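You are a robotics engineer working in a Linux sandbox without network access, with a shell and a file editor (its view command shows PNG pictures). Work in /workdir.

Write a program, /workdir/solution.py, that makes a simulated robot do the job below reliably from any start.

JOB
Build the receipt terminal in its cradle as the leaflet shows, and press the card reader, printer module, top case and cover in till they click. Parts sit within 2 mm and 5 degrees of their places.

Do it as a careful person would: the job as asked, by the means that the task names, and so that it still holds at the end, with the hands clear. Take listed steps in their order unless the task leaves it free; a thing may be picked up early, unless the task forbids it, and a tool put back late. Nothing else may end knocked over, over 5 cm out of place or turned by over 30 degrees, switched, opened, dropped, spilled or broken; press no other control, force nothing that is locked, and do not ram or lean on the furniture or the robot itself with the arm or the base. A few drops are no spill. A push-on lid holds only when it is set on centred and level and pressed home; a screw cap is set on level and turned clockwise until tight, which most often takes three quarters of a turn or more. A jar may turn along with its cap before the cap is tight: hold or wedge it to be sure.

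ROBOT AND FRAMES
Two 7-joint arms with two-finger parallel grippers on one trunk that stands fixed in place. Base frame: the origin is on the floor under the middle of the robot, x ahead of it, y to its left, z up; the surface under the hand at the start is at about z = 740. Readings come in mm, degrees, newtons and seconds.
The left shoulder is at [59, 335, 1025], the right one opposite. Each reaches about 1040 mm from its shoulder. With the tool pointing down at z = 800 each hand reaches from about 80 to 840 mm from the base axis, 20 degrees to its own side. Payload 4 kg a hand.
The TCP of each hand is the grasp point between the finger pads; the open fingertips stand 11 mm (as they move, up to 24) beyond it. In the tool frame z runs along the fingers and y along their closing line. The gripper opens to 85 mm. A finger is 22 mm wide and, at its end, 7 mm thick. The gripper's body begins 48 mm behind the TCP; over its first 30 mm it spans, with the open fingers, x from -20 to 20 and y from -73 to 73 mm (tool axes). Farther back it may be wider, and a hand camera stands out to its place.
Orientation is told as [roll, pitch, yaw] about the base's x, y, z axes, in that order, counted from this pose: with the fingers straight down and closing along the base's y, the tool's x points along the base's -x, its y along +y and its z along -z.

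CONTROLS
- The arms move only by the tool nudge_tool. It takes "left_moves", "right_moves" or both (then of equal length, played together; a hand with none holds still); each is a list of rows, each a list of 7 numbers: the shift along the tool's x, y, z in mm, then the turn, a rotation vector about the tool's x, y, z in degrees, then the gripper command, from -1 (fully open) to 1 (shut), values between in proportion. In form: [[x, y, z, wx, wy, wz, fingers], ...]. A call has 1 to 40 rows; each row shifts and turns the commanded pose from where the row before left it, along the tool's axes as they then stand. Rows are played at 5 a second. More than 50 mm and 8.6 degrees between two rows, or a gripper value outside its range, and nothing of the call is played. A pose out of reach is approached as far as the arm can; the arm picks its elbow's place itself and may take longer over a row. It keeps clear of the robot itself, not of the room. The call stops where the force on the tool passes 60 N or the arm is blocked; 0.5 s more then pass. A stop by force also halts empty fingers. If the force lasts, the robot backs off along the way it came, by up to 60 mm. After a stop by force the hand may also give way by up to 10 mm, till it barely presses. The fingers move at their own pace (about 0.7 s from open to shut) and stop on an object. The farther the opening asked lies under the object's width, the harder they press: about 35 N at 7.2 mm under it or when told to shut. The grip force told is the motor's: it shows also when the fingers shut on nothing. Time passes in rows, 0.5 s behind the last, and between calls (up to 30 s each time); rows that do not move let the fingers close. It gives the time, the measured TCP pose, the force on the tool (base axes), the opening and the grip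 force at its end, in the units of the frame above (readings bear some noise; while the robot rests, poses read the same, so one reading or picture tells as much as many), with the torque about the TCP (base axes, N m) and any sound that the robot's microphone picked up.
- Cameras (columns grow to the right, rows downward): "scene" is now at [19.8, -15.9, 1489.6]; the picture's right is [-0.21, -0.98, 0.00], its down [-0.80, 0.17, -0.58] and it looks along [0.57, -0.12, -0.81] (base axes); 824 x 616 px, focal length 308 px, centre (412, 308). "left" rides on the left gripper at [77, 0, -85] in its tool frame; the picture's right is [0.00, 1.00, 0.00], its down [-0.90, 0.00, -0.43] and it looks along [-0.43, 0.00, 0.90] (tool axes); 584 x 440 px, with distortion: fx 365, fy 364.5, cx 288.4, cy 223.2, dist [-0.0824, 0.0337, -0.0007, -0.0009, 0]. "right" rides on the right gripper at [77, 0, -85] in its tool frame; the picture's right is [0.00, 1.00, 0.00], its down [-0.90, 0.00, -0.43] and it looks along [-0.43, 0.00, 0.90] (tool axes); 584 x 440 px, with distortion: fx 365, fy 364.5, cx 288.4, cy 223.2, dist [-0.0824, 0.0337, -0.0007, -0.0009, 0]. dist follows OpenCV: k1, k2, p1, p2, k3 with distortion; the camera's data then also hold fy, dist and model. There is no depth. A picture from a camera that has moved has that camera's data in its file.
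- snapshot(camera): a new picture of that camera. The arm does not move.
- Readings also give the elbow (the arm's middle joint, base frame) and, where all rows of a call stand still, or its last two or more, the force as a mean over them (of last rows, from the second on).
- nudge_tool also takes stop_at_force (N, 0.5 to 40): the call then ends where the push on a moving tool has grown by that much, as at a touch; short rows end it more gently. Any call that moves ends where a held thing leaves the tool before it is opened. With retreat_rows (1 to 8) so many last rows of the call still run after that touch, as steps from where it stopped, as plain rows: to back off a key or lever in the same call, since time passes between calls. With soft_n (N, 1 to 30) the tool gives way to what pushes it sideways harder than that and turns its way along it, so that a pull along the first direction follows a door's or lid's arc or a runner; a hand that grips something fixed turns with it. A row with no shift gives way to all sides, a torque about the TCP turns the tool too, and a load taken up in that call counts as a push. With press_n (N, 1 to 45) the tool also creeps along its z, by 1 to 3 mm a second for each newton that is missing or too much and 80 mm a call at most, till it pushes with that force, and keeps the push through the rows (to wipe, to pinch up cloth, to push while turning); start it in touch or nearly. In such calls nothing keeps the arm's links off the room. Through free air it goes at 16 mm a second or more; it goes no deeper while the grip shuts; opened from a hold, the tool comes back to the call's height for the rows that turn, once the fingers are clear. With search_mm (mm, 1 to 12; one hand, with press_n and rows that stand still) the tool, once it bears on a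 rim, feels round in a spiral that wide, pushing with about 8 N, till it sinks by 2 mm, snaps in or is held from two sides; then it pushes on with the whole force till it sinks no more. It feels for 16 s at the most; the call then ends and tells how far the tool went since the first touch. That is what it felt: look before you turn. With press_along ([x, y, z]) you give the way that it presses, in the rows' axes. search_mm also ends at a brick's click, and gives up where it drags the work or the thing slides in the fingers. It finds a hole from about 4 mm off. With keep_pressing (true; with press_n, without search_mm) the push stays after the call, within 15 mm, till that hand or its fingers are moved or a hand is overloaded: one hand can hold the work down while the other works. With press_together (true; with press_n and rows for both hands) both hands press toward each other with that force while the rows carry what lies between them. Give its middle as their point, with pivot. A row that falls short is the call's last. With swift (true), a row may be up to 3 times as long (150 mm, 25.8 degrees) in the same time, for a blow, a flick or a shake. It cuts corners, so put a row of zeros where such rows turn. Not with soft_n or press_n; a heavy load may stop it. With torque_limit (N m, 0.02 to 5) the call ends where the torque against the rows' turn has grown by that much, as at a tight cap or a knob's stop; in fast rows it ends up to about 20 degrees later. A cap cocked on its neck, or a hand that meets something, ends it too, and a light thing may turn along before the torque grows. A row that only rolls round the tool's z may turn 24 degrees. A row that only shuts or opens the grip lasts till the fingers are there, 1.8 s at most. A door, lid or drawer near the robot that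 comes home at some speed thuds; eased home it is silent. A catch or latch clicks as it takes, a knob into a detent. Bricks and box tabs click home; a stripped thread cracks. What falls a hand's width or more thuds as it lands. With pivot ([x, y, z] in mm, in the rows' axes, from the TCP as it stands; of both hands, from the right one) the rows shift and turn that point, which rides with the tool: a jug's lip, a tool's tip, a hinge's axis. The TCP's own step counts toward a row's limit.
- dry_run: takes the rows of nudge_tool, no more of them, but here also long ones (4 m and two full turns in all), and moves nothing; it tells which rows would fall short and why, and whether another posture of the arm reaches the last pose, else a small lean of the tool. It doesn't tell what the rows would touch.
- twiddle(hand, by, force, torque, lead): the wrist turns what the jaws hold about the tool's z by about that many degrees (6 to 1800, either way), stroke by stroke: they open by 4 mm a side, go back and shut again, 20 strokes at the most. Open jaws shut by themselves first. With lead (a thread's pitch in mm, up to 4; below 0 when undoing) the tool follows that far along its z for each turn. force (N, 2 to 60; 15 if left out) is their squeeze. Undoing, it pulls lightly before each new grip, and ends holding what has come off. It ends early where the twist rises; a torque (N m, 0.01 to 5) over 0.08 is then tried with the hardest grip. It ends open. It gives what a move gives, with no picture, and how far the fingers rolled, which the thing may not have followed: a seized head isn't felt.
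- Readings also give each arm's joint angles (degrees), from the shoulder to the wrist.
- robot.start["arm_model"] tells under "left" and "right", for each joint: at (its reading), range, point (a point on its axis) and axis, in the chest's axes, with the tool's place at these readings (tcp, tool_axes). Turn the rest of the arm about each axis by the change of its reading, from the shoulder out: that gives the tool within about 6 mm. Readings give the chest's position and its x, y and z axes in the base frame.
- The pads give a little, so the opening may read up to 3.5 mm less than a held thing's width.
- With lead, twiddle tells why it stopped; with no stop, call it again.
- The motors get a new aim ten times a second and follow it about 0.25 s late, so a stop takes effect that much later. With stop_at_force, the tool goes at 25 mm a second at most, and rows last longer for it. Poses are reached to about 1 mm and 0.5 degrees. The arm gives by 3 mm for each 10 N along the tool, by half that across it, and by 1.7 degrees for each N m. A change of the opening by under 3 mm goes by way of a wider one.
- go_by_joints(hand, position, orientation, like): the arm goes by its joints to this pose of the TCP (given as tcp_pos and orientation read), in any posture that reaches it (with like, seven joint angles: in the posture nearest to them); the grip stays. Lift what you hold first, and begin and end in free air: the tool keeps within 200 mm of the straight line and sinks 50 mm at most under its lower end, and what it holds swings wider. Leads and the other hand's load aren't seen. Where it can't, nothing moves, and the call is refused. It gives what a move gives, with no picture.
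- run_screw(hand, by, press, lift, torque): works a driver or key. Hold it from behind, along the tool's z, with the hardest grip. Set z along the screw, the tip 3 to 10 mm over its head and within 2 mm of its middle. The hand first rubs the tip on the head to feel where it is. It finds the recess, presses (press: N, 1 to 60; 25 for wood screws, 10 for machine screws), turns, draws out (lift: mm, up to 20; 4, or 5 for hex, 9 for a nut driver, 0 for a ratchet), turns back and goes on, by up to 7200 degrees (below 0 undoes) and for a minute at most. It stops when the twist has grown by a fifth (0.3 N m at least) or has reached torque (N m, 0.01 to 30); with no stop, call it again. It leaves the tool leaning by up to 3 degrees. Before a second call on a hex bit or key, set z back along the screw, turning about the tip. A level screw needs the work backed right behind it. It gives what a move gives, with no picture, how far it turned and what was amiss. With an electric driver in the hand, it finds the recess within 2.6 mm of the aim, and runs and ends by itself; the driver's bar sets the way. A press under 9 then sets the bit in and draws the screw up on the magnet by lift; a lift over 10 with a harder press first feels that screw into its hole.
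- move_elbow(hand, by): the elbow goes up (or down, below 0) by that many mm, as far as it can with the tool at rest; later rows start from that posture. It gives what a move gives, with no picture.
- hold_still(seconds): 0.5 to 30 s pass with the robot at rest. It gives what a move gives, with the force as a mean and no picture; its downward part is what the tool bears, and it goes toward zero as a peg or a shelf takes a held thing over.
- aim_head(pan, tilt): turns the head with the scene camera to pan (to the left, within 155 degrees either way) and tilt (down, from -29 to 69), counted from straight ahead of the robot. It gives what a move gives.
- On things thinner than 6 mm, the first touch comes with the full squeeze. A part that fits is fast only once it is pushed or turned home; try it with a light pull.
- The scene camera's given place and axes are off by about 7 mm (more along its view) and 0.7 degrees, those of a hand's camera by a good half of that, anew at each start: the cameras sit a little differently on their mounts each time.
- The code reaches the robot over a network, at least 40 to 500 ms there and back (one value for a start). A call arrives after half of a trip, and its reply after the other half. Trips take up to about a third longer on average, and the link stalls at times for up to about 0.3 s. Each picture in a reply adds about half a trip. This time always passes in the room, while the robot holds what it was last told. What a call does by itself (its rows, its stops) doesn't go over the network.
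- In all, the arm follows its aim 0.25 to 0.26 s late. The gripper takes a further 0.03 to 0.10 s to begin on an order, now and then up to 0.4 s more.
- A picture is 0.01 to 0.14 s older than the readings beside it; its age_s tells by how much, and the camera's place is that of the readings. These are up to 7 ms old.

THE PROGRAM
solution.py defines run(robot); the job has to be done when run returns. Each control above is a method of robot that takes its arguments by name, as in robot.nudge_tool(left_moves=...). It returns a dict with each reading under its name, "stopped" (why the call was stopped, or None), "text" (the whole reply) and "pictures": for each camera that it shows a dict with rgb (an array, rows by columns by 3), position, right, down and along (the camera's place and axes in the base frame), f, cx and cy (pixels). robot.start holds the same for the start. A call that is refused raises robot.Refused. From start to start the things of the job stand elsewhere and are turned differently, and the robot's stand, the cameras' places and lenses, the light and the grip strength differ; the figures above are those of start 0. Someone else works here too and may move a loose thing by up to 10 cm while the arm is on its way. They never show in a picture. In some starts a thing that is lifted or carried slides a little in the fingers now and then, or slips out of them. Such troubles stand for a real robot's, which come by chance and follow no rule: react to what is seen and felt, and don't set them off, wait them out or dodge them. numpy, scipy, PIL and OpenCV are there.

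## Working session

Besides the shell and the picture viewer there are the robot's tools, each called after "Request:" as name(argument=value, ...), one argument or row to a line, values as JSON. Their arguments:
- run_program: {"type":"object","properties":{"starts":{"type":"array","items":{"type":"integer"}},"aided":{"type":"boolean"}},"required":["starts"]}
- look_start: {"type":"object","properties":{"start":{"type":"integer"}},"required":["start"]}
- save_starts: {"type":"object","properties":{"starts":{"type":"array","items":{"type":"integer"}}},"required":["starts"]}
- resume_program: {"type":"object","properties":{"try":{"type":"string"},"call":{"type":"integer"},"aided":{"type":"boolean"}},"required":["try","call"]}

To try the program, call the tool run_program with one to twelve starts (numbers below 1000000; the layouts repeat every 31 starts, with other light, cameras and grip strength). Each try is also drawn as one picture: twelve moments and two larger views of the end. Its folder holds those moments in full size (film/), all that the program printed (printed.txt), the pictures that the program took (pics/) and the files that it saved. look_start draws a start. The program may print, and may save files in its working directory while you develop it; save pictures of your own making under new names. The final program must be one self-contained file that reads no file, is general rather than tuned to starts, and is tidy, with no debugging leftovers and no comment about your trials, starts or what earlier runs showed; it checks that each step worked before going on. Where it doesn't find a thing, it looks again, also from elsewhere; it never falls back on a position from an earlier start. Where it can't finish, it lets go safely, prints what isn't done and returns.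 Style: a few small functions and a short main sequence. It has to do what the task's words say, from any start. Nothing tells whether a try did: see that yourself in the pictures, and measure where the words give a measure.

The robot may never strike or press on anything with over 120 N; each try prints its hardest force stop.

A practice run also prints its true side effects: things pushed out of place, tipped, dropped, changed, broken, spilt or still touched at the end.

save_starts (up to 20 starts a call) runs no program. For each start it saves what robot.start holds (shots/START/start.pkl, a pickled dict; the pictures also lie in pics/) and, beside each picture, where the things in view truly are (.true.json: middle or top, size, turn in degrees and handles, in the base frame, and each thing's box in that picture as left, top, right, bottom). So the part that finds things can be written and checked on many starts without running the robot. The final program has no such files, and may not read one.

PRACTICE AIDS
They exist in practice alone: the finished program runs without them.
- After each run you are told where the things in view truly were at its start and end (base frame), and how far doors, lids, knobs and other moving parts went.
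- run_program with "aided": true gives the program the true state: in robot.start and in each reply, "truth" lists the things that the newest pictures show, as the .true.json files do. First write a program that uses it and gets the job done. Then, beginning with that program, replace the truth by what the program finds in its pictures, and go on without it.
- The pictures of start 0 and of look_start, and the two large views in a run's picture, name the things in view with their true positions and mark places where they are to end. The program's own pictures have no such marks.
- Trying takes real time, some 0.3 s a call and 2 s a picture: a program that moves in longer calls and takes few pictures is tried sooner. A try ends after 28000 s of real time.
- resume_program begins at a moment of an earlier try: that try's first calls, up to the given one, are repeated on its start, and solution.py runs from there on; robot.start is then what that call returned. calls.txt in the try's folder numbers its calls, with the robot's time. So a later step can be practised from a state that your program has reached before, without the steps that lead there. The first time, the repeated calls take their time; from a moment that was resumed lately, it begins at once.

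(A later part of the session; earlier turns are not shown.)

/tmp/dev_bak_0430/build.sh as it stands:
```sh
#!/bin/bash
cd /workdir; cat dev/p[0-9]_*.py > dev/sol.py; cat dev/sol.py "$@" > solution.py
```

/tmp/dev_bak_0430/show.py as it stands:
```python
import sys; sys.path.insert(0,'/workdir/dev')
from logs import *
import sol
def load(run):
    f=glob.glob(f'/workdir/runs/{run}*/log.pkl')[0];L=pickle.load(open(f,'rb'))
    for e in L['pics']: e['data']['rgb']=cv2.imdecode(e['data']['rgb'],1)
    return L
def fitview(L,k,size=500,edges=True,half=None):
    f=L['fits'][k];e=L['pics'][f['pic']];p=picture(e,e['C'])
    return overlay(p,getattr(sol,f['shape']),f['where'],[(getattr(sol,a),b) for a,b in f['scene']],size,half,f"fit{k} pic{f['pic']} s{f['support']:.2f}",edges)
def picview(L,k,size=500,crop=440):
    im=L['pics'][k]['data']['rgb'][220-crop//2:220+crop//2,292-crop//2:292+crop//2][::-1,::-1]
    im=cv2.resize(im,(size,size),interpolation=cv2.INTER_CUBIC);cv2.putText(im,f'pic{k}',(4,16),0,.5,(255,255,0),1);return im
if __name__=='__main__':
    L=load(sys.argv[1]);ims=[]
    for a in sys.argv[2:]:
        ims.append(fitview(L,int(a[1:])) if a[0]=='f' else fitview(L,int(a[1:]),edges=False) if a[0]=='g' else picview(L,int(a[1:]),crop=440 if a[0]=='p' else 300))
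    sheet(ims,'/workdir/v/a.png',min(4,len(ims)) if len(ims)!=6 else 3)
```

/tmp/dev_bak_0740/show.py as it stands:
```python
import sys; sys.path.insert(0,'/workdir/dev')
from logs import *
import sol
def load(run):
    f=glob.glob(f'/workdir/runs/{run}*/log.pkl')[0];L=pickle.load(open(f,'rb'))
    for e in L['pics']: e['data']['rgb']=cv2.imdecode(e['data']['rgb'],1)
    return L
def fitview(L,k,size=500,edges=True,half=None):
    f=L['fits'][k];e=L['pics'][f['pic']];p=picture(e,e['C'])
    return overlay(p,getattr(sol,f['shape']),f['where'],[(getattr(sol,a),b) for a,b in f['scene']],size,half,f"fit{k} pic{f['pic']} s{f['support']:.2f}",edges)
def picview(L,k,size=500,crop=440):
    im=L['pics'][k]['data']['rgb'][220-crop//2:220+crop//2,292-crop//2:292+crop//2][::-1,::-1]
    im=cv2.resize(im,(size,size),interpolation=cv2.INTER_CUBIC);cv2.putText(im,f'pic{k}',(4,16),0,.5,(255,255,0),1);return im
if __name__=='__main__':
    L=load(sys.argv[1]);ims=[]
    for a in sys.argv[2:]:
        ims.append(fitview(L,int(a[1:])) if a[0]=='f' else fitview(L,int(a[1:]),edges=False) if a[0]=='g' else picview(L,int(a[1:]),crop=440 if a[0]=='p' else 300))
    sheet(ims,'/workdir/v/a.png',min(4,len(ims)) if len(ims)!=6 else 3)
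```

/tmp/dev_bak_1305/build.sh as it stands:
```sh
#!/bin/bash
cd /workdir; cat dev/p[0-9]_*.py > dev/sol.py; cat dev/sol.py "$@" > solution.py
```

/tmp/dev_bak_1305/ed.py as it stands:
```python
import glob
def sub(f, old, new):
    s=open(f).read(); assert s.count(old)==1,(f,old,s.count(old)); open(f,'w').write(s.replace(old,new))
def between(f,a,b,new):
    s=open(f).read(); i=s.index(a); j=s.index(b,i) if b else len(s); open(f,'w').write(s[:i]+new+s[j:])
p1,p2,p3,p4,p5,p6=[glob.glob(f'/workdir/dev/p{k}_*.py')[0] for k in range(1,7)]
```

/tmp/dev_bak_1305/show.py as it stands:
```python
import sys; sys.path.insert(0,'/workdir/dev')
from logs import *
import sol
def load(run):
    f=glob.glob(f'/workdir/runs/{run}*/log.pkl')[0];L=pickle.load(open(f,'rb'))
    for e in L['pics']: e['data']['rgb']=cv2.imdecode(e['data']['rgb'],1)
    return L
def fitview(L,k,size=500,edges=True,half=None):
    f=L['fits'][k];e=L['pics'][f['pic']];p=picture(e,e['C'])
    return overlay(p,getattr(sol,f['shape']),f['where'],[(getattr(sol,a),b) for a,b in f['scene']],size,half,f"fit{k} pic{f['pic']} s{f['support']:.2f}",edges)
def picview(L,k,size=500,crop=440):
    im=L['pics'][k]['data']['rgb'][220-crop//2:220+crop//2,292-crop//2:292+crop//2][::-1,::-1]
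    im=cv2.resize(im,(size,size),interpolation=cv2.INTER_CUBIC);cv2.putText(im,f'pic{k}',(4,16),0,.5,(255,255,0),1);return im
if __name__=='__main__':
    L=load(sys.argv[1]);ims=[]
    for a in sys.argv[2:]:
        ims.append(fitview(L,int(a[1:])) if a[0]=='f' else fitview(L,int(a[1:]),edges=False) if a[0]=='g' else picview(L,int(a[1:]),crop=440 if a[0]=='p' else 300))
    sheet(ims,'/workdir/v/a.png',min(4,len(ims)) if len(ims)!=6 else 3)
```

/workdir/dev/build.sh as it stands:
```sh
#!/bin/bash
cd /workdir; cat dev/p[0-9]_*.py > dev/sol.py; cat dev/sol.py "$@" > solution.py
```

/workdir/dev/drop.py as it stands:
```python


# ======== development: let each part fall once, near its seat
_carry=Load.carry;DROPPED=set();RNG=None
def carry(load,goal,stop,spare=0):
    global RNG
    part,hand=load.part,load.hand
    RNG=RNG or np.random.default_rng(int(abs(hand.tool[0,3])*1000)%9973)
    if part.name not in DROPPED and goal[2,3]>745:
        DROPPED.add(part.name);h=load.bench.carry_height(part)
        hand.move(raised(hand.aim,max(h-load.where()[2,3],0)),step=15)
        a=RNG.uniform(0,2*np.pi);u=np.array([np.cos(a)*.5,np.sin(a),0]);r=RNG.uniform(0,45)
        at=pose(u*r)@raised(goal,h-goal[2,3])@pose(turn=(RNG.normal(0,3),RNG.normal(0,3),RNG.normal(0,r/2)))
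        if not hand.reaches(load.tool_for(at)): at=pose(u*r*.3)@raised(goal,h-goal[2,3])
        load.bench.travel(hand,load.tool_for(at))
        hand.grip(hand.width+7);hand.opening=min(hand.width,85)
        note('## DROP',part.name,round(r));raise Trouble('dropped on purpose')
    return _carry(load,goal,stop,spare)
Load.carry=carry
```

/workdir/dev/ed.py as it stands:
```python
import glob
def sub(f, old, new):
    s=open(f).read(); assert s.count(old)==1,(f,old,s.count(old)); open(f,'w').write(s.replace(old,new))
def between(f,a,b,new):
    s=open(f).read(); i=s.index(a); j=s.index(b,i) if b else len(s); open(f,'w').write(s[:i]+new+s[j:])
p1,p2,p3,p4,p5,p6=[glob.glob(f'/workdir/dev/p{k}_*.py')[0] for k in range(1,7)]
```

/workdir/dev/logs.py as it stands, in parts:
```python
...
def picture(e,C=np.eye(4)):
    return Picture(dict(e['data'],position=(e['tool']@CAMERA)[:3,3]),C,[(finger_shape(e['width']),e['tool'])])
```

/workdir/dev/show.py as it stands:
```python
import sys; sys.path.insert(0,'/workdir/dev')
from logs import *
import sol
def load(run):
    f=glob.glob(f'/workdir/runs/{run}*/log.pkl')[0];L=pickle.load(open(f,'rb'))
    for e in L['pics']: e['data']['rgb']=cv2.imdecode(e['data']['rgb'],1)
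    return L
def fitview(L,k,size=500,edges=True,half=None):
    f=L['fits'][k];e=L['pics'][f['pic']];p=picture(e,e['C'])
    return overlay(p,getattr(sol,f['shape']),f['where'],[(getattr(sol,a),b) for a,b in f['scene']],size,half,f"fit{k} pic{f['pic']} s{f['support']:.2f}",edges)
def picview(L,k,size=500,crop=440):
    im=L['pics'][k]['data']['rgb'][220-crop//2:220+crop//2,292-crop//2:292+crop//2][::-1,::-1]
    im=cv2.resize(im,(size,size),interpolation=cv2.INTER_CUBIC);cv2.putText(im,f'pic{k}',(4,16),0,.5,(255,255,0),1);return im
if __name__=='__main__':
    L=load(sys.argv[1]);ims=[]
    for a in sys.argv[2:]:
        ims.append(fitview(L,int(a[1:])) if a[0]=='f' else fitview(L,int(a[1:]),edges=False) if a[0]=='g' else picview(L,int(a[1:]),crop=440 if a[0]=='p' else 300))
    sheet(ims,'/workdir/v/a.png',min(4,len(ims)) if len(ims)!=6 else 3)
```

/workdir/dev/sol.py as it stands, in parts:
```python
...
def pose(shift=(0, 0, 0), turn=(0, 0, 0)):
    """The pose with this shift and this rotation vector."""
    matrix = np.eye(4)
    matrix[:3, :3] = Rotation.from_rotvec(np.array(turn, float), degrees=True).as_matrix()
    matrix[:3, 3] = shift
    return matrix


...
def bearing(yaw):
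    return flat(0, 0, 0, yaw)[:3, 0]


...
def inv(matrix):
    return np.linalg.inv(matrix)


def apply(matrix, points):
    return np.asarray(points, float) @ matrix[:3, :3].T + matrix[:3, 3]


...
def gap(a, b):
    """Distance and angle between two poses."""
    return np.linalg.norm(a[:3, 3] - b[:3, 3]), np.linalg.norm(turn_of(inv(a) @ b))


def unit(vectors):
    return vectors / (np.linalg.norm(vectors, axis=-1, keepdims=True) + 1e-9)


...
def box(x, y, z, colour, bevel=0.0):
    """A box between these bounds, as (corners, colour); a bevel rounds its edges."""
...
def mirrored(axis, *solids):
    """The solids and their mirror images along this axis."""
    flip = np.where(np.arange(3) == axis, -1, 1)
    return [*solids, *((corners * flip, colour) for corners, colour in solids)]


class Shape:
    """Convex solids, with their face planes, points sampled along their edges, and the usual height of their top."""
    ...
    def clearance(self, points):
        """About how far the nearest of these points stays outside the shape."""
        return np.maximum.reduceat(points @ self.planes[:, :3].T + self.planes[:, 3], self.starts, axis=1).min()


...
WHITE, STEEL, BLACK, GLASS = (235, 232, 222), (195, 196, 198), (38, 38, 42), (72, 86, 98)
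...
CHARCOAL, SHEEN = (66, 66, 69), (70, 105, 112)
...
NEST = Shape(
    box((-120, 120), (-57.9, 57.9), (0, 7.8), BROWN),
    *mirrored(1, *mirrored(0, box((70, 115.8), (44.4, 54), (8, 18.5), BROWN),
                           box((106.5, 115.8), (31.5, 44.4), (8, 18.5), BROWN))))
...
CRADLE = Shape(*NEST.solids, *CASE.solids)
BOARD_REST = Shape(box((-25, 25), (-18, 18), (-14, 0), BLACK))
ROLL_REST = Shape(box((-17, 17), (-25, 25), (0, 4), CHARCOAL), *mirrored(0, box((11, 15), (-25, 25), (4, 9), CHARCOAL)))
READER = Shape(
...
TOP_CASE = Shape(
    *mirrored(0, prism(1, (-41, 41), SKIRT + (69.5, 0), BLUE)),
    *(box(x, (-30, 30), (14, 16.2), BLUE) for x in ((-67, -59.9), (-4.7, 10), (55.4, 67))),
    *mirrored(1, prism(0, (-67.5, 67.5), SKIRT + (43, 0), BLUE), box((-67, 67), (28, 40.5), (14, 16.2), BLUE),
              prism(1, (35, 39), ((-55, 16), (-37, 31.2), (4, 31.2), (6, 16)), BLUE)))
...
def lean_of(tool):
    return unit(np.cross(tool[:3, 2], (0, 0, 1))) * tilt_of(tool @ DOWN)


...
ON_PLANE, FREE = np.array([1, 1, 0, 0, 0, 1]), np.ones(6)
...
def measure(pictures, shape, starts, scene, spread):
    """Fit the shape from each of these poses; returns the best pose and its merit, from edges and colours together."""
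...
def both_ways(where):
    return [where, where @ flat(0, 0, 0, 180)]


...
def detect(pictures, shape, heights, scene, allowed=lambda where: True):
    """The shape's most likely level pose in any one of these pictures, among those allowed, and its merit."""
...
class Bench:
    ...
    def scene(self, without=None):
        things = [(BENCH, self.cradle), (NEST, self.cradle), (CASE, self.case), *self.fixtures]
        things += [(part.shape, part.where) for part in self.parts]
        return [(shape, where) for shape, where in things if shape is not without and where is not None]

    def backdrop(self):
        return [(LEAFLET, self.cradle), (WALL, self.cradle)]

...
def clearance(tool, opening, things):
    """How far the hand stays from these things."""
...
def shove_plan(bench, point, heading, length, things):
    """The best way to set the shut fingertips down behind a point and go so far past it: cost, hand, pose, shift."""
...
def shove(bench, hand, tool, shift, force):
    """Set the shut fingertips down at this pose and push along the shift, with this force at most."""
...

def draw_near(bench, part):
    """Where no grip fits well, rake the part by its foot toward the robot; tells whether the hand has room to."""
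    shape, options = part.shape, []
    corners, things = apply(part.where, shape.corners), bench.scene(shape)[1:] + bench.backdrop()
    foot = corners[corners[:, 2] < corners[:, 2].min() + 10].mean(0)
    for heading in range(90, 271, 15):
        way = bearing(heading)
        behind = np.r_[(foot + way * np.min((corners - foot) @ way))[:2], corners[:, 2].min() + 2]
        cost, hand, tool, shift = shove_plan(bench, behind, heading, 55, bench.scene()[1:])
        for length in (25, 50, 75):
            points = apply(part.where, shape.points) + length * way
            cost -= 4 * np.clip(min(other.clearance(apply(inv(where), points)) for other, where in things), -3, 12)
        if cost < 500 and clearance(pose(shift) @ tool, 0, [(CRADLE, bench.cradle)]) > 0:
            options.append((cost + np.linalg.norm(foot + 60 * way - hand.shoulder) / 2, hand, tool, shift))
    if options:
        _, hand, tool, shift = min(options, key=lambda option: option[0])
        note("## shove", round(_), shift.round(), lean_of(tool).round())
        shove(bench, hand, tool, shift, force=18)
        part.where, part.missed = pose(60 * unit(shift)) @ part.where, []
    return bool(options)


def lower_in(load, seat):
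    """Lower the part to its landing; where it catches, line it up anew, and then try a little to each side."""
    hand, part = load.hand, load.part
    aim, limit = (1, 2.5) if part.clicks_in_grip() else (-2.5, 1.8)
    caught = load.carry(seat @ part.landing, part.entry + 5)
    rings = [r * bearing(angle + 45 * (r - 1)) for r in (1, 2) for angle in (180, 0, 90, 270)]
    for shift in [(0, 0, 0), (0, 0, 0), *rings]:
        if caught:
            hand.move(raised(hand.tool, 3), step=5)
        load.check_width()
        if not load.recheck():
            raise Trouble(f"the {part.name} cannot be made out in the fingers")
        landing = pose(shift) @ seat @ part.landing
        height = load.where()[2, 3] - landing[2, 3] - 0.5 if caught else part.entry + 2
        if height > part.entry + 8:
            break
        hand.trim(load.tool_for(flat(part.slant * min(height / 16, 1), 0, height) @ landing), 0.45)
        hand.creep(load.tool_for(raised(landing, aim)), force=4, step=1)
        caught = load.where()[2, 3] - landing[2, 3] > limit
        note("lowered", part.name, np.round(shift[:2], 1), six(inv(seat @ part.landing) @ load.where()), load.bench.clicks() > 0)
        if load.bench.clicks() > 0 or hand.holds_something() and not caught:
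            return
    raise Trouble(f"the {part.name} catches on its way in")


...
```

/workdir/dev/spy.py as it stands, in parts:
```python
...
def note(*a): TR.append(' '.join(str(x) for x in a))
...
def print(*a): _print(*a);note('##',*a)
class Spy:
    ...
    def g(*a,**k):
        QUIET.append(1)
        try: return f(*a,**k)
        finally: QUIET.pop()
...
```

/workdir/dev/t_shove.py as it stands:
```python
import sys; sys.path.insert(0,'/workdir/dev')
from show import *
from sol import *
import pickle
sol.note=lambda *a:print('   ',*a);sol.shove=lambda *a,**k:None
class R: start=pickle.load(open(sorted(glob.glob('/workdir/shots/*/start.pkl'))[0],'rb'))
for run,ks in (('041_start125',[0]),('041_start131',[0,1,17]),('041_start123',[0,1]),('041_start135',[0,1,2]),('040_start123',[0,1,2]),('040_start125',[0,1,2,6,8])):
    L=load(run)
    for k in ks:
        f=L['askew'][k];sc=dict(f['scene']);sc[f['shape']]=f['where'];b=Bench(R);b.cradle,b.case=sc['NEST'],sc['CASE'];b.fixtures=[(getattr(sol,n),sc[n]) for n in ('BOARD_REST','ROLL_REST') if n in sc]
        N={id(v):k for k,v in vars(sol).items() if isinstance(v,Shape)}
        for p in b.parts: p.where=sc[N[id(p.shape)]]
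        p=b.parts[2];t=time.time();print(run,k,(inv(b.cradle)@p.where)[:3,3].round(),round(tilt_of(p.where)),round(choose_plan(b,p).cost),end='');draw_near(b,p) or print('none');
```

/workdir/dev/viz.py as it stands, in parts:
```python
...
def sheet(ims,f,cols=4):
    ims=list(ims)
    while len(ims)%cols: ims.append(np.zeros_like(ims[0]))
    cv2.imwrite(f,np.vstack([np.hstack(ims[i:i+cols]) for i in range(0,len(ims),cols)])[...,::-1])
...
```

View /workdir/v/a.png

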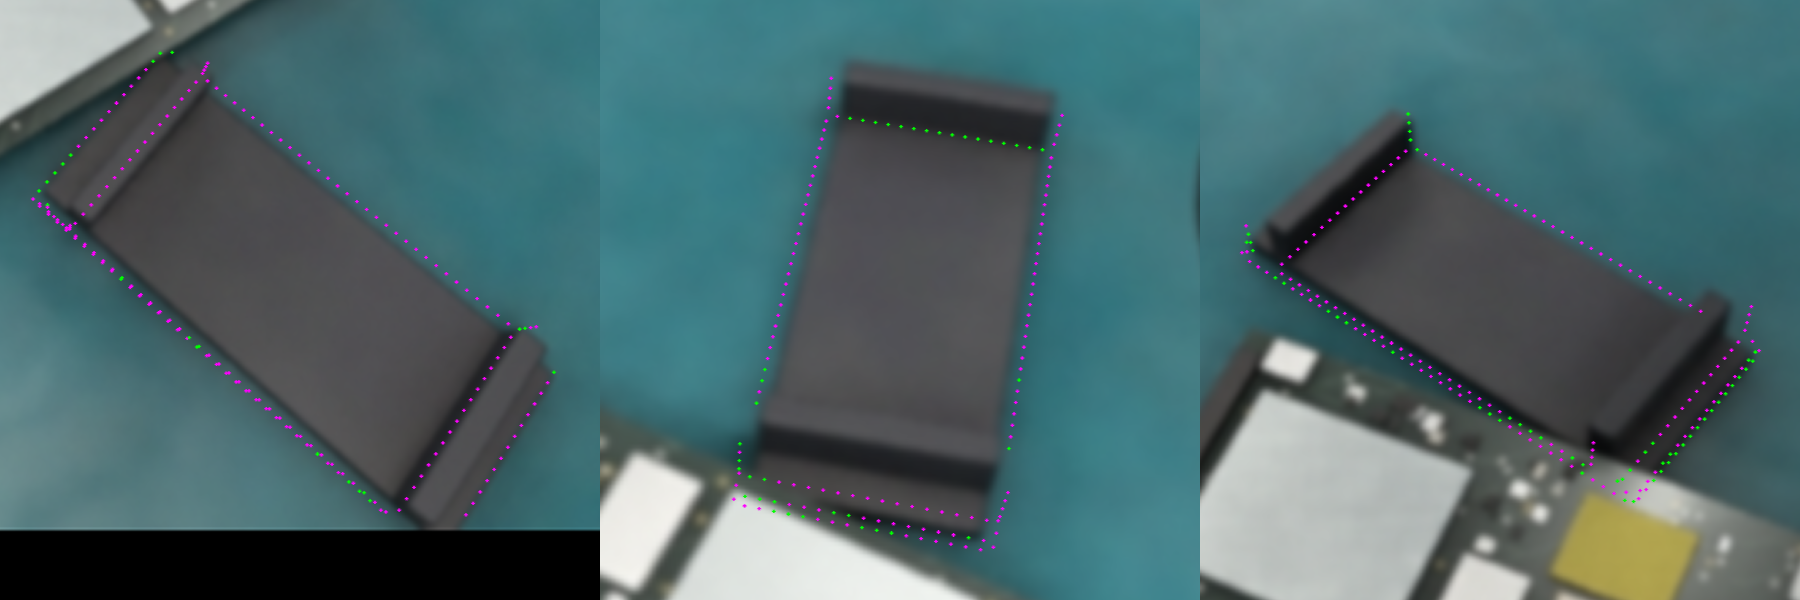

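```bash
cd /workdir; PYTHONPATH=dev python - <<'E'
from ed import *
sub(p1,'BOARD_REST = Shape(box((-25, 25), (-18, 18), (-14, 0), BLACK))','''BOARD_REST = Shape(
    box((-50, 50), (-20, 20), (-14, -11), CHARCOAL), *mirrored(0, box((38, 44), (-20, 20), (-11, 0), CHARCOAL)))''')
between(p6,'def draw_near','def lower_in','''def draw_near(bench, part):
    """Where no grip fits well, rake the part by its foot toward the robot; tells whether the hand has room to."""
    points, fixed = apply(part.where, part.shape.points), [(CRADLE, bench.cradle), *bench.fixtures]
    things, options, lowest = bench.scene(part.shape)[1:] + bench.backdrop(), [], part.shape.lowest(part.where)
    foot = np.r_[points[points[:, 2] < lowest + 8, :2].mean(0), lowest + 2]
    for heading in range(90, 271, 15):
        way = bearing(heading)
        stages = np.outer((25, 50, 75), way)
        passed = [(shape, pose(-stage) @ where) for shape, where in fixed for stage in stages]
        behind = foot + way * np.min((points - foot) @ way)
        cost, hand, tool, shift = shove_plan(bench, behind, heading, 55, bench.scene()[1:] + passed)
        if cost < 100:
            room = [min(shape.clearance(apply(inv(where), points + stage)) for shape, where in things)
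                    for stage in stages]
            cost += np.linalg.norm(foot + 60 * way - hand.shoulder) / 2 - 4 * np.clip(room, -3, 12).sum()
            options.append((cost, hand, tool, shift))
    if options:
        _, hand, tool, shift = min(options, key=lambda option: option[0])
        note("## shove", round(_), shift.round(), lean_of(tool).round(), len(options))
        shove(bench, hand, tool, shift, force=18)
        part.where, part.missed = pose(60 * unit(shift)) @ part.where, []
    return bool(options)


''')
E
bash dev/build.sh; sed -i "s/round(choose_plan(b,p).cost),end='');draw_near(b,p) or print('none');/np.round(choose_plan(b,p).cost),end='');t=time.time();draw_near(b,p) or print('none');T.append(time.time()-t)/; s/^class R/T=[]\nclass R/; s/(('041_start125',\[0\])/(('043_start125',[0,1,2,4,5,10]),('043_start138',[1,2]),('043_start139',[0])/" dev/t_shove.py; echo 'print(max(T))' >> dev/t_shove.py; OMP_NUM_THREADS=1 python dev/t_shove.py; grep -h -A5 '## shove' runs/0[123]*/trace.txt | grep 'shove\|stop_a=[1-9][0-9]\|stop_a=[5-9]' | cut -c1-130 | head -30
```

```text
043_start125 0 [  0. -61.  19.] 42 426.0    ## shove 380 [-44.  77.   0.] [30. -9.  0.] 2
043_start125 1 [ -7. -48.  23.] 56 206.0    ## shove 401 [-53.  53.   0.] [30. -0.  0.] 2
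043_start125 2 [ -8. -54.  24.] 59 371.0    ## shove 390 [-53.  53.   0.] [30. -0.  0.] 2
043_start125 4 [-200.  232.    9.] 18 inf    ## shove 121 [-72. -19.   0.] [-15.  -0.   0.] 9
043_start125 5 [-242.  244.    3.] 5 29.0    ## shove 80 [-72. -19.   0.] [ 0. -0.  0.] 10
043_start125 10 [-141.  147.    8.] 14 20.0    ## shove 212 [-72. -19.   0.] [ 0. -0.  0.] 10
043_start138 1 [ -1. -55.  20.] 47 228.0    ## shove 332 [-75.   0.   0.] [30. -0.  0.] 2
043_start138 2 [-70. -74.  11.] 22 inf    ## shove 341 [-72. -19.   0.] [15. -9.  0.] 3
043_start139 0 [  2. -59.  19.] 41 inf    ## shove 386 [-75.   0.   0.] [-15.  -9.   0.] 1
041_start131 0 [  0. -55.  20.] 45 210.0    ## shove 320 [-75.   0.   0.] [15. -0.  0.] 4
041_start131 1 [-68. -82.   5.] 7 210.0    ## shove 307 [-72. -19.   0.] [30. -9.  0.] 6
041_start131 17 [-75. -82.   5.] 7 155.0    ## shove 327 [-72. -19.   0.] [30. -9.  0.] 6
041_start123 0 [  2. -58.  20.] 42 257.0    ## shove 275 [-75.   0.   0.] [ 0. -0.  0.] 5
041_start123 1 [-67. -82.   5.] 8 236.0    ## shove 222 [-72. -19.   0.] [30. -9.  0.] 8
041_start135 0 [ -0. -55.  21.] 48 259.0    ## shove 320 [-75.   0.   0.] [15. -0.  0.] 5
041_start135 1 [-68. -75.  11.] 22 inf    ## shove 331 [-72. -19.   0.] [ 15. -18.   0.] 7
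041_start135 2 [-124.  -75.   11.] 21 inf    ## shove 242 [-72.  19.   0.] [ 0. -0.  0.] 6
040_start123 0 [  2. -66.  16.] 33 inf    ## shove 292 [-75.   0.   0.] [ 0. -0.  0.] 4
040_start123 1 [ -7. -73.   6.] 10 310.0    ## shove 296 [-72. -19.   0.] [ 15. -18.   0.] 6
040_start123 2 [ -8. -77.   6.] 9 249.0    ## shove 277 [-72. -19.   0.] [ 15. -18.   0.] 6
040_start125 0 [  1. -61.  19.] 41 inf    ## shove 380 [-44.  77.   0.] [30. -0.  0.] 2
040_start125 1 [-13. -53.  22.] 50 259.0    ## shove 371 [-63.  63.   0.] [ 15. -27.   0.] 1
040_start125 2 [-26. -51.  22.] 53 202.0    ## shove 369 [-63.  63.   0.] [30. -0.  0.] 2
040_start125 6 [-63. -51.  22.] 53 238.0    ## shove 296 [-75.   0.   0.] [30. -0.  0.] 2
040_start125 8 [-130.  -76.   11.] 21 inf    ## shove 243 [-65.  37.   0.] [  0. -18.   0.] 8
15.662881851196289
## shove 20 [-1.  0.  0.] [-15. -36.   0.]
81 l 40 stop_a=5 821.8 204.7 772.4 | 17.2 35.8 -174.3 F 0.0 -0.2 0.7 w 0.1 FORCE 
## shove 13 [-1.  0.  0.] [-15. -27.   0.]
103 l 40 stop_a=5 683.0 272.1 775.2 | 16.3 26.8 -176.2 F 2.0 -1.0 2.8 w 0.0  
104 l 11 stop_a=5 665.4 271.4 775.6 | 16.3 26.7 -176.2 F 1.1 -0.5 0.4 w 0.0  
## shove 21 [-1.  0.  0.] [  0. -36.   0.]
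122 r 40 stop_a=5 742.5 -213.0 769.5 | 0.3 36.1 -179.9 F 0.0 0.0 0.4 w 0.0 FORCE 
## shove 18 [-0.97 -0.26  0.  ] [-15. -27.   0.]
147 l 40 stop_a=5 692.1 70.7 768.5 | 22.6 21.8 -160.7 F -0.8 0.5 0.1 w 0.0  
148 l 20 stop_a=5 663.0 62.6 767.4 | 22.6 21.8 -160.7 F 0.2 0.4 0.4 w 0.0  
## shove 35 [-0.97 -0.26  0.  ] [-15. -36.   0.]
73 l 40 stop_a=5 820.4 288.8 770.9 | 26.7 29.9 -157.8 F 1.1 0.9 -0.9 w 0.0  
74 l 20 stop_a=5 793.1 280.5 771.1 | 26.6 30.0 -157.8 F 2.1 1.5 2.5 w 0.0  
## shove 90 [-0.5   0.87  0.  ] [  0. -27.   0.]
97 r 40 stop_a=5 707.6 -162.2 769.1 | -23.8 13.0 117.6 F -0.4 0.2 0.6 w 0.0  
98 r 11 stop_a=5 700.0 -149.0 768.9 | -23.8 13.0 117.5 F 0.4 -0.3 0.3 w 0.0  
## shove 25 [-0.5   0.87  0.  ] [  0. -27.   0.]
121 r 40 stop_a=5 671.4 -286.3 769.4 | -23.7 13.1 117.4 F 0.7 -0.2 0.1 w 0.1  
122 r 11 stop_a=5 664.7 -273.2 769.2 | -23.8 13.2 117.3 F 0.6 -1.9 2.4 w 0.1  
## shove 20 [-1.  0.  0.] [-15. -36.   0.]
80 l 40 stop_a=18 805.5 204.1 772.4 | 17.4 35.3 -173.9 F 1.4 -1.0 1.9 w 0.1  
81 l 20 stop_a=18 775.6 206.2 774.4 | 17.5 35.4 -173.8 F 1.9 -1.0 3.1 w 0.1  
## shove 13 [-1.  0.  0.] [-15. -27.   0.]
98 l 40 stop_a=18 683.2 271.2 774.1 | 16.2 26.9 -176.3 F 1.1 0.3 2.6 w 0.0  
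99 l 11 stop_a=18 667.8 272.1 773.9 | 16.2 26.9 -176.3 F 1.8 0.1 2.6 w 0.0  
## shove 24 [-0.97 -0.26  0.  ] [ 15. -36.   0.]
118 r 40 stop_a=18 705.2 -214.9 769.1 | -6.5 38.8 -167.3 F 2.0 0.7 4.7 w 0.3  
119 r 20 stop_a=18 676.8 -224.0 767.0 | -6.5 38.7 -167.2 F 1.0 0.8 1.0 w 0.3  
## shove 18 [-0.97 -0.26  0.  ] [-15. -27.   0.]
138 l 40 stop_a=18 689.5 73.1 768.0 | 22.5 21.6 -160.8 F 0.7 -0.3 0.5 w 0.0  
```

```bash
cd /workdir; PYTHONPATH=dev python - <<'E'
from ed import *
sub(p6,"        if cost < 100:\n","        if cost < 100 and NEST.clearance(apply(inv(bench.cradle), foot + stages)) > 0:\n")
E
bash dev/build.sh; OMP_NUM_THREADS=1 python dev/t_shove.py | cut -c1-100 | grep '125\|none'
cat > dev/t_board.py <<'E'
import sys; sys.path.insert(0,'/workdir/dev')
from show import *
from sol import *
from multiprocessing import Pool
import importlib.util
spec=importlib.util.spec_from_file_location('old','/tmp/final_1225.py');old=importlib.util.module_from_spec(spec);sys.modules['old']=old;spec.loader.exec_module(old)
def job(run):
    L=load(run);out=[]
    for name in ('BOARD','TOP_CASE'):
        f=next(f for f in L['fits'] if f['shape']==name);P=[picture(e,e['C']) for e in L['pics'][f['pic']:f['pic']+2]];C={e['side']:e['C'] for e in L['pics']}
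        S=[picture(e,C[e['side']]) for e in L['pics'][:8]]
        for m in (old,sol):
            sc=[(getattr(m,a),b) for a,b in f['scene']];W,mer=measure(P,getattr(m,name),both_ways(f['start']),sc,(4,4,0,0,0,4));out+=[mer]
            if m is old: V=W
        out+=[gap(V,W)[0]]
        if name=='TOP_CASE':
            for m in (old,sol): U,mer=detect(S,m.TOP_CASE,[740],sc[:3]);out+=[mer]
            out+=gap(U,W)
    return out
if __name__=='__main__':
    runs=[g.split('/')[-2] for g in sorted(glob.glob('/workdir/runs/03[2-5]*/log.pkl'))]
    R=np.array(Pool(2).map(job,runs));np.set_printoptions(suppress=True,linewidth=200)
    print('board old,new,gap; top old,new,gap; survey old,new,gap');print(R.mean(0).round(2));print(R.min(0).round(2));print(R.max(0).round(2));print(np.sort(R[:,3:5],0).T.round(2));print(np.sort(R[:,6:8],0).T.round(2))
E
OMP_NUM_THREADS=1 python dev/t_board.py
```

```text
043_start125 0 [  0. -61.  19.] 42 426.0none
043_start125 1 [ -7. -48.  23.] 56 206.0none
043_start125 2 [ -8. -54.  24.] 59 371.0none
043_start125 4 [-200.  232.    9.] 18 inf    ## shove 121 [-72. -19.   0.] [-15.  -0.   0.] 9
043_start125 5 [-242.  244.    3.] 5 29.0    ## shove 80 [-72. -19.   0.] [ 0. -0.  0.] 10
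043_start125 10 [-141.  147.    8.] 14 20.0    ## shove 212 [-72. -19.   0.] [ 0. -0.  0.] 10
040_start125 0 [  1. -61.  19.] 41 infnone
040_start125 1 [-13. -53.  22.] 50 259.0none
040_start125 2 [-26. -51.  22.] 53 202.0none
040_start125 6 [-63. -51.  22.] 53 238.0    ## shove 296 [-75.   0.   0.] [30. -0.  0.] 1
040_start125 8 [-130.  -76.   11.] 21 inf    ## shove 243 [-65.  37.   0.] [  0. -18.   0.] 8
board old,new,gap; top old,new,gap; survey old,new,gap
[0.78 0.78 0.   0.67 0.65 0.02 0.77 0.73 0.56 0.07]
[0.74 0.74 0.   0.58 0.56 0.   0.72 0.7  0.12 0.  ]
[0.83 0.83 0.   0.71 0.68 0.04 0.81 0.76 1.96 0.19]
[[0.58 0.6  0.63 0.64 0.64 0.64 0.65 0.65 0.66 0.66 0.66 0.66 0.67 0.67 0.67 0.67 0.67 0.67 0.67 0.68 0.68 0.68 0.68 0.68 0.68 0.69 0.69 0.69 0.69 0.69 0.7  0.7  0.71]
 [0.56 0.6  0.61 0.61 0.63 0.63 0.63 0.63 0.64 0.64 0.64 0.64 0.64 0.64 0.65 0.65 0.65 0.65 0.65 0.65 0.66 0.66 0.66 0.66 0.66 0.66 0.67 0.67 0.67 0.67 0.67 0.68 0.68]]
[[0.72 0.72 0.73 0.74 0.74 0.74 0.76 0.76 0.77 0.77 0.77 0.77 0.77 0.77 0.77 0.78 0.78 0.78 0.78 0.78 0.78 0.78 0.78 0.79 0.79 0.79 0.79 0.79 0.8  0.8  0.8  0.81 0.81]
 [0.7  0.7  0.71 0.71 0.71 0.71 0.71 0.71 0.72 0.72 0.73 0.73 0.73 0.73 0.74 0.74 0.74 0.74 0.74 0.74 0.74 0.74 0.74 0.74 0.74 0.75 0.75 0.75 0.75 0.75 0.75 0.75 0.76]]
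```

```bash
cd /workdir; cat > dev/t_blue.py <<'E'
import sys; sys.path.insert(0,'/workdir/dev')
from show import *
from sol import *
from multiprocessing import Pool
B=[(66,106,175),(60,96,160),(55,88,146),(64,96,156),(58,90,156),(50,80,134)]
M=[Shape(*((c,b) for c,_ in TOP_CASE.solids)) for b in B]
def job(run):
    L=load(run);out=[];F=[f for f in L['fits'] if f['shape']=='TOP_CASE'];C={e['side']:e['C'] for e in L['pics']}
    S=[picture(e,C[e['side']]) for e in L['pics'][:8]]
    for s in M:
        o=[]
        for f,sp in ((F[0],(4,4,0,0,0,4)),(F[-1],FREE)):
            P=[picture(e,e['C']) for e in L['pics'][f['pic']:f['pic']+2]];sc=[(getattr(sol,a),b) for a,b in f['scene']]
            o+=[measure(P,s,[w],sc,sp)[1] for w in both_ways(f['start'])]
        o+=[max(measure([p],s,[F[0]['start']],sc[:3],(4,4,0,0,0,4))[1] for p in S)]
        out.append(o)
    return out
if __name__=='__main__':
    runs=[g.split('/')[-2] for g in sorted(glob.glob('/workdir/runs/03[2-5]*/log.pkl'))]
    R=np.array(Pool(2).map(job,runs));np.set_printoptions(suppress=True,linewidth=200)
    for k,b in enumerate(B): print(b,R[:,k].mean(0).round(2),R[:,k].min(0).round(2),R[:,k].max(0).round(2))
E
OMP_NUM_THREADS=1 python dev/t_blue.py
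```

```text
(66, 106, 175) [0.65 0.38 0.83 0.67 0.73] [0.56 0.29 0.78 0.63 0.7 ] [0.68 0.45 0.86 0.69 0.76]
(60, 96, 160) [0.6  0.35 0.82 0.66 0.69] [0.45 0.26 0.76 0.61 0.64] [0.65 0.42 0.85 0.69 0.73]
(55, 88, 146) [0.51 0.31 0.8  0.65 0.61] [0.38 0.19 0.74 0.6  0.51] [0.58 0.37 0.84 0.69 0.66]
(64, 96, 156) [0.58 0.34 0.82 0.66 0.69] [0.42 0.26 0.75 0.61 0.6 ] [0.64 0.41 0.85 0.69 0.74]
(58, 90, 156) [0.56 0.34 0.82 0.66 0.66] [0.41 0.26 0.75 0.6  0.58] [0.63 0.41 0.85 0.69 0.71]
(50, 80, 134) [0.48 0.3  0.79 0.64 0.56] [0.35 0.19 0.73 0.6  0.48] [0.55 0.34 0.83 0.68 0.63]
```

```bash
cd /workdir; sed -i 's/^B=.*/B=[(66,106,175),(72,115,188),(78,124,200),(78,118,192),(72,120,188),(84,132,212)]/' dev/t_blue.py; OMP_NUM_THREADS=1 python dev/t_blue.py; grep -n 'NEST.clearance\|cramped' dev/p6*.py
```

```text
(66, 106, 175) [0.65 0.38 0.83 0.67 0.73] [0.56 0.29 0.78 0.63 0.7 ] [0.68 0.45 0.86 0.69 0.76]
(72, 115, 188) [0.66 0.38 0.83 0.67 0.75] [0.59 0.3  0.78 0.63 0.71] [0.7  0.46 0.86 0.69 0.78]
(78, 124, 200) [0.68 0.39 0.83 0.67 0.77] [0.61 0.31 0.79 0.63 0.71] [0.71 0.47 0.85 0.69 0.79]
(78, 118, 192) [0.67 0.39 0.83 0.67 0.76] [0.6  0.3  0.78 0.63 0.7 ] [0.7  0.46 0.86 0.69 0.79]
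(72, 120, 188) [0.67 0.38 0.83 0.67 0.76] [0.6  0.3  0.78 0.63 0.71] [0.71 0.46 0.86 0.69 0.78]
(84, 132, 212) [0.69 0.4  0.83 0.66 0.78] [0.63 0.31 0.78 0.62 0.72] [0.72 0.47 0.85 0.68 0.81]
127:        if cost < 100 and NEST.clearance(apply(inv(bench.cradle), foot + stages)) > 0:
303:        cramped = plan.cost + 120 * len(part.missed) > 260 and part.shape.lowest(part.where) < BENCH_HEIGHT + 3
304:        if (cramped or plan.cost == np.inf) and draw_near(bench, part):
```

```bash
cd /workdir; PYTHONPATH=dev python - <<'E'
from ed import *
sub(p1,"(66, 106, 175)","(74, 118, 192)")
E
bash dev/build.sh dev/spy.py dev/drop.py; python -c "import solution"
```

```text
(no output)
```

Request:
run_program(
  starts=[143,144,145,146,147,148],
)

```text
start 143: the program ran to its end; ended at 1061 s after 581 calls; force stops 0; side effects: none; picture: runs/044_start143/film.png
truly, at the start (base frame, mm): green battery middle [621.0, 35.0, 749.0], turned 89.0 degrees; main board middle [615.0, 138.0, 757.0], turned -89.0 degrees; keypad middle [509.0, -231.0, 746.0], turned 32.0 degrees; display middle [640.0, -230.0, 745.0], turned -50.0 degrees; small paper roll middle [706.0, 134.0, 755.0], turned -61.0 degrees; card reader middle [562.0, 228.0, 745.0], turned -85.0 degrees; terminal printer module middle [778.0, 54.0, 756.0], turned -93.0 degrees; top case middle [480.0, -382.0, 756.0], turned 64.0 degrees; printer cover middle [647.0, -368.0, 757.0], turned -120.0 degrees; roll rest middle [750.0, 180.0, 744.0], turned 0.0 degrees; bottom case middle [645.0, -90.0, 765.0], turned -90.0 degrees
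truly, at the end (base frame, mm): main board middle [608.0, -91.0, 773.0], turned -90.0 degrees; keypad middle [509.0, -231.0, 746.0], turned 32.0 degrees; display middle [640.0, -230.0, 745.0], turned -50.0 degrees; small paper roll middle [706.0, 134.0, 755.0], turned -61.0 degrees; terminal printer module middle [424.0, 16.0, 775.0], turned -77.0 degrees; top case middle [480.0, -382.0, 756.0], turned 64.0 degrees; printer cover middle [647.0, -368.0, 757.0], turned -120.0 degrees; module nest middle [605.0, -625.0, 750.0], turned -86.0 degrees; board rest middle [616.0, 138.0, 747.0], turned -1.0 degrees
Starting again: dropped on purpose.
Starting again: the fingers met something at the card reader.
Starting again: the card reader is not in the fingers.
Starting again: dropped on purpose.
Starting again: the battery catches on its way in.
Starting again: dropped on purpose.
Starting again: dropped on purpose.
Stopped: row 1 steps farther than a row can; nothing moved. Not done: printer module, keypad, display, top case, paper roll, cover.

start 144: the program ran to its end; ended at 1837 s after 912 calls; force stops 0; side effects: none; picture: runs/044_start144/film.png
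truly, at the start (base frame, mm): green battery middle [597.0, 308.0, 749.0], turned -73.0 degrees; main board middle [581.0, 132.0, 757.0], turned -73.0 degrees; keypad middle [569.0, -129.0, 746.0], turned 173.0 degrees; display middle [709.0, -132.0, 745.0], turned -100.0 degrees; small paper roll middle [696.0, 356.0, 755.0], turned 36.0 degrees; card reader middle [531.0, -16.0, 745.0], turned 99.0 degrees; terminal printer module middle [708.0, 215.0, 756.0], turned 171.0 degrees; top case middle [631.0, -305.0, 756.0], turned -79.0 degrees; printer cover middle [806.0, -156.0, 757.0], turned -79.0 degrees; bottom case middle [695.0, 10.0, 765.0], turned -90.0 degrees
truly, at the end (base frame, mm): keypad middle [627.0, 9.0, 782.0], turned -90.0 degrees; display middle [692.0, 9.0, 781.0], turned 90.0 degrees; top case middle [659.0, 10.0, 786.0], turned -90.0 degrees; printer cover middle [764.0, 10.0, 788.0], turned -90.0 degrees; module nest middle [655.0, -525.0, 750.0], turned -86.0 degrees; board rest middle [581.0, 132.0, 747.0], turned 15.0 degrees
Starting again: dropped on purpose.
Starting again: dropped on purpose.
Starting again: dropped on purpose.
Starting again: dropped on purpose.
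Starting again: dropped on purpose.
Starting again: dropped on purpose.
Starting again: dropped on purpose.
Starting again: dropped on purpose.
Starting again: dropped on purpose.
The terminal is built.

start 145: the program ran to its end; ended at 1766 s after 945 calls; force stops 0; side effects: none; picture: runs/044_start145/film.png
truly, at the start (base frame, mm): green battery middle [634.0, 87.0, 749.0], turned -68.0 degrees; main board middle [618.0, 208.0, 757.0], turned -117.0 degrees; keypad middle [438.0, -58.0, 746.0], turned 174.0 degrees; display middle [549.0, -170.0, 745.0], turned -62.0 degrees; small paper roll middle [451.0, 24.0, 755.0], turned 61.0 degrees; card reader middle [758.0, 323.0, 745.0], turned -21.0 degrees; terminal printer module middle [768.0, 119.0, 756.0], turned 146.0 degrees; top case middle [585.0, -303.0, 756.0], turned 83.0 degrees; printer cover middle [767.0, -162.0, 757.0], turned -88.0 degrees; board rest middle [618.0, 208.0, 747.0], turned -29.0 degrees; bottom case middle [645.0, -40.0, 765.0], turned -90.0 degrees; roll rest middle [750.0, 230.0, 744.0], turned 0.0 degrees
truly, at the end (base frame, mm): keypad middle [576.0, -40.0, 782.0], turned -90.0 degrees; display middle [642.0, -40.0, 781.0], turned 90.0 degrees; small paper roll middle [722.0, -40.0, 770.0], turned -90.0 degrees; terminal printer module middle [714.0, -40.0, 767.0], turned -90.0 degrees; top case middle [609.0, -40.0, 786.0], turned -90.0 degrees; printer cover middle [762.0, -8.0, 776.0], turned -77.0 degrees; module nest middle [605.0, -575.0, 750.0], turned -86.0 degrees; board rest middle [618.0, 208.0, 747.0], turned -29.0 degrees; bare printer module middle [728.0, -620.0, 756.0], turned 82.0 degrees
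Starting again: dropped on purpose.
Starting again: dropped on purpose.
Starting again: dropped on purpose.
Starting again: dropped on purpose.
Starting again: dropped on purpose.
Starting again: dropped on purpose.
Starting again: dropped on purpose.
Starting again: dropped on purpose.
Starting again: dropped on purpose.
Stopped: the cover is out of reach. Not done: cover.

start 146: the program ran to its end; ended at 1743 s after 1002 calls; force stops 0; side effects: none; picture: runs/044_start146/film.png
truly, at the start (base frame, mm): green battery middle [684.0, 41.0, 749.0], turned 160.0 degrees; main board middle [565.0, 64.0, 757.0], turned -125.0 degrees; keypad middle [431.0, -206.0, 746.0], turned 174.0 degrees; display middle [665.0, -225.0, 745.0], turned -93.0 degrees; small paper roll middle [702.0, 241.0, 755.0], turned -59.0 degrees; card reader middle [575.0, -290.0, 745.0], turned 77.0 degrees; terminal printer module middle [582.0, 245.0, 756.0], turned 167.0 degrees; top case middle [667.0, -411.0, 756.0], turned -167.0 degrees; printer cover middle [763.0, -246.0, 757.0], turned -170.0 degrees; bottom case middle [645.0, -90.0, 765.0], turned -90.0 degrees; board rest middle [565.0, 64.0, 747.0], turned -37.0 degrees; roll rest middle [750.0, 180.0, 744.0], turned 0.0 degrees
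truly, at the end (base frame, mm): keypad middle [576.0, -89.0, 782.0], turned -90.0 degrees; display middle [641.0, -89.0, 781.0], turned -90.0 degrees; small paper roll middle [723.0, -89.0, 770.0], turned -90.0 degrees; top case middle [609.0, -89.0, 786.0], turned -90.0 degrees; printer cover middle [714.0, -89.0, 788.0], turned -90.0 degrees; module nest middle [605.0, -625.0, 750.0], turned -86.0 degrees
Starting again: dropped on purpose.
Starting again: dropped on purpose.
Starting again: dropped on purpose.
Starting again: the main board does not lie in the fingers as it should.
Starting again: dropped on purpose.
Starting again: dropped on purpose.
Starting again: dropped on purpose.
Starting again: dropped on purpose.
Starting again: dropped on purpose.
Starting again: dropped on purpose.
The terminal is built.

start 147: the program ran to its end; ended at 2259 s after 1187 calls; force stops 0; side effects: none; picture: runs/044_start147/film.png
truly, at the start (base frame, mm): green battery middle [809.0, 197.0, 749.0], turned -102.0 degrees; main board middle [565.0, 137.0, 757.0], turned -97.0 degrees; keypad middle [528.0, -214.0, 746.0], turned -35.0 degrees; display middle [395.0, -11.0, 745.0], turned -148.0 degrees; small paper roll middle [496.0, 47.0, 755.0], turned 58.0 degrees; card reader middle [709.0, 267.0, 745.0], turned -155.0 degrees; terminal printer module middle [691.0, 65.0, 756.0], turned 13.0 degrees; top case middle [515.0, -356.0, 756.0], turned 132.0 degrees; printer cover middle [701.0, -213.0, 757.0], turned 90.0 degrees; roll rest middle [700.0, 180.0, 744.0], turned 0.0 degrees; bottom case middle [595.0, -90.0, 765.0], turned -90.0 degrees; yellow display cloth middle [815.0, 365.0, 754.0]
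truly, at the end (base frame, mm): keypad middle [527.0, -90.0, 782.0], turned -90.0 degrees; display middle [591.0, -90.0, 781.0], turned 90.0 degrees; top case middle [559.0, -90.0, 786.0], turned -90.0 degrees; printer cover middle [664.0, -90.0, 788.0], turned -90.0 degrees; module nest middle [555.0, -625.0, 750.0], turned -86.0 degrees; board rest middle [565.0, 137.0, 747.0], turned -9.0 degrees; bare printer module middle [678.0, -670.0, 756.0], turned 82.0 degrees; bottom case middle [594.0, -90.0, 765.0], turned -90.0 degrees
Starting again: dropped on purpose.
Starting again: dropped on purpose.
Starting again: dropped on purpose.
Starting again: the fingers met something at the main board.
Starting again: the fingers met something at the main board.
Starting again: dropped on purpose.
Starting again: dropped on purpose.
Starting again: dropped on purpose.
Starting again: the display has slipped out.
Starting again: the display has slipped out.
Starting again: the top case has slipped out.
Starting again: dropped on purpose.
Starting again: dropped on purpose.
Starting again: the cover has slipped out.
The terminal is built.

start 148: the program ran to its end; ended at 2275 s after 1122 calls; force stops 0; side effects: none; picture: runs/044_start148/film.png
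truly, at the start (base frame, mm): green battery middle [757.0, -157.0, 749.0], turned 21.0 degrees; main board middle [505.0, 100.0, 757.0], turned -57.0 degrees; keypad middle [485.0, -159.0, 746.0], turned 86.0 degrees; display middle [656.0, -150.0, 745.0], turned -69.0 degrees; small paper roll middle [641.0, 82.0, 755.0], turned 145.0 degrees; card reader middle [478.0, -78.0, 745.0], turned -155.0 degrees; terminal printer module middle [697.0, 317.0, 756.0], turned 149.0 degrees; top case middle [604.0, -298.0, 756.0], turned 53.0 degrees; printer cover middle [741.0, -298.0, 757.0], turned 94.0 degrees; roll rest middle [750.0, 230.0, 744.0], turned 0.0 degrees; bottom case middle [645.0, -40.0, 765.0], turned -90.0 degrees; module nest middle [605.0, -575.0, 750.0], turned -86.0 degrees
truly, at the end (base frame, mm): keypad middle [577.0, -40.0, 782.0], turned -90.0 degrees; display middle [642.0, -40.0, 781.0], turned 90.0 degrees; top case middle [609.0, -40.0, 786.0], turned -90.0 degrees; printer cover middle [715.0, -40.0, 788.0], turned -90.0 degrees; module nest middle [605.0, -575.0, 750.0], turned -86.0 degrees; board rest middle [505.0, 100.0, 747.0], turned 31.0 degrees; bare printer module middle [728.0, -620.0, 756.0], turned 82.0 degrees
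Starting again: dropped on purpose.
Starting again: dropped on purpose.
Starting again: dropped on purpose.
Starting again: the main board is not in the fingers.
Starting again: dropped on purpose.
Starting again: dropped on purpose.
Starting again: dropped on purpose.
Starting again: dropped on purpose.
Starting again: dropped on purpose.
Starting again: dropped on purpose.
The terminal is built.
```

```bash
cd /workdir; tail -52 runs/044_start143/trace.txt | grep -v '^ *[~^]*$\|   fit\| pic ' | cut -c1-190; tail -32 runs/044_start145/trace.txt | grep 'askew \|##' | cut -c1-160; python - <<'E'
import sys; sys.path.insert(0,'/workdir/dev')
from show import *
L=load('044_start145');n=len(L['pics']);ims=[picview(L,k) for k in (n-4,n-3,n-2)]
L=load('044_start143');n=len(L['pics']);ims+=[picview(L,k) for k in (n-2,)]
sheet(ims,'/workdir/v/a.png',4)
E
```

```text
  File "solution.py", line 1580, in attempt
    put_down(load, plan.goal)
  File "solution.py", line 1366, in put_down
    load.carry(place, 14 + spare, spare)
  File "solution.py", line 1708, in carry
    return _carry(load,goal,stop,spare)
  File "solution.py", line 1323, in carry
    self.bench.travel(self.hand, self.tool_for(raised(goal, max(height - shape.lowest(goal), stop))))
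  File "solution.py", line 1027, in travel
    hand.move(*(flat(limit - tool[0, 3], 0, 0) @ tool for tool in (hand.aim, target) if far and tool[0, 3] > limit),
              target)
  File "solution.py", line 600, in move
    done = self.play(self.rows_to(targets, step))
  File "solution.py", line 590, in play
    self.read(self.robot.nudge_tool(**{self.side + "_moves": rows[first:first + 40]}, **options))
  File "solution.py", line 1647, in call
    r=getattr(s.r,name)(**k);s.n+=1;s.see(r)
Refused: row 1 steps farther than a row can; nothing moved
## Stopped: row 1 steps farther than a row can; nothing moved. Not done: printer module, keypad, display, top case, paper roll, cover.
in hand [-0.2  -0.18 -0.33 -0.08  0.13  0.02] 0.66
   held [-0.21 -0.23 -0.    0.   -0.   -0.02] [1.6]
570 r 1 710.5 9.6 887.3 | -0.4 -36.9 -15.9 F -0.7 0.5 -0.8 w 59.4  
571 r 8 428.0 12.5 887.1 | 0.2 -17.3 -29.8 F -0.1 -0.8 0.3 w 59.4  
572 r 1 427.2 13.5 892.7 | 0.1 -16.8 -29.8 F 0.1 -1.7 -0.9 w 59.4  
573 r 13 stop_a=4 426.6 13.5 842.8 | 0.1 -16.8 -29.8 F 0.5 0.3 0.0 w 59.4  
in hand [ 0.19 -0.23  0.11 -0.37  0.13  0.13] 0.72
   held [ 0.24 -0.06  0.   -0.   -0.    0.03] [1.63]
576 r 12 stop_a=3 429.3 14.4 806.8 | -0.3 -16.9 -29.6 F 0.5 0.6 0.1 w 59.4  
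577 r 11 stop_a=2 427.8 13.7 800.3 | -0.3 -16.9 -29.7 F 0.3 -0.3 0.6 w 59.4 FORCE 
578 r 1 427.8 13.7 800.3 | -0.3 -16.9 -29.7 F 0.6 0.7 -0.6 w 65.6  
579 r 6 417.3 20.5 842.4 | -0.3 -16.9 -29.6 F 0.0 -0.6 0.0 w 65.6  
580 r 13 399.7 -439.8 961.2 | 0.2 -0.1 -39.9 F -0.9 0.2 0.5 w 65.6  
## Starting again: dropped on purpose.
askew cover [750.95 -10.56 762.98  -4.78  40.78  12.88] 0.9
## Stopped: the cover is out of reach. Not done: cover.
```

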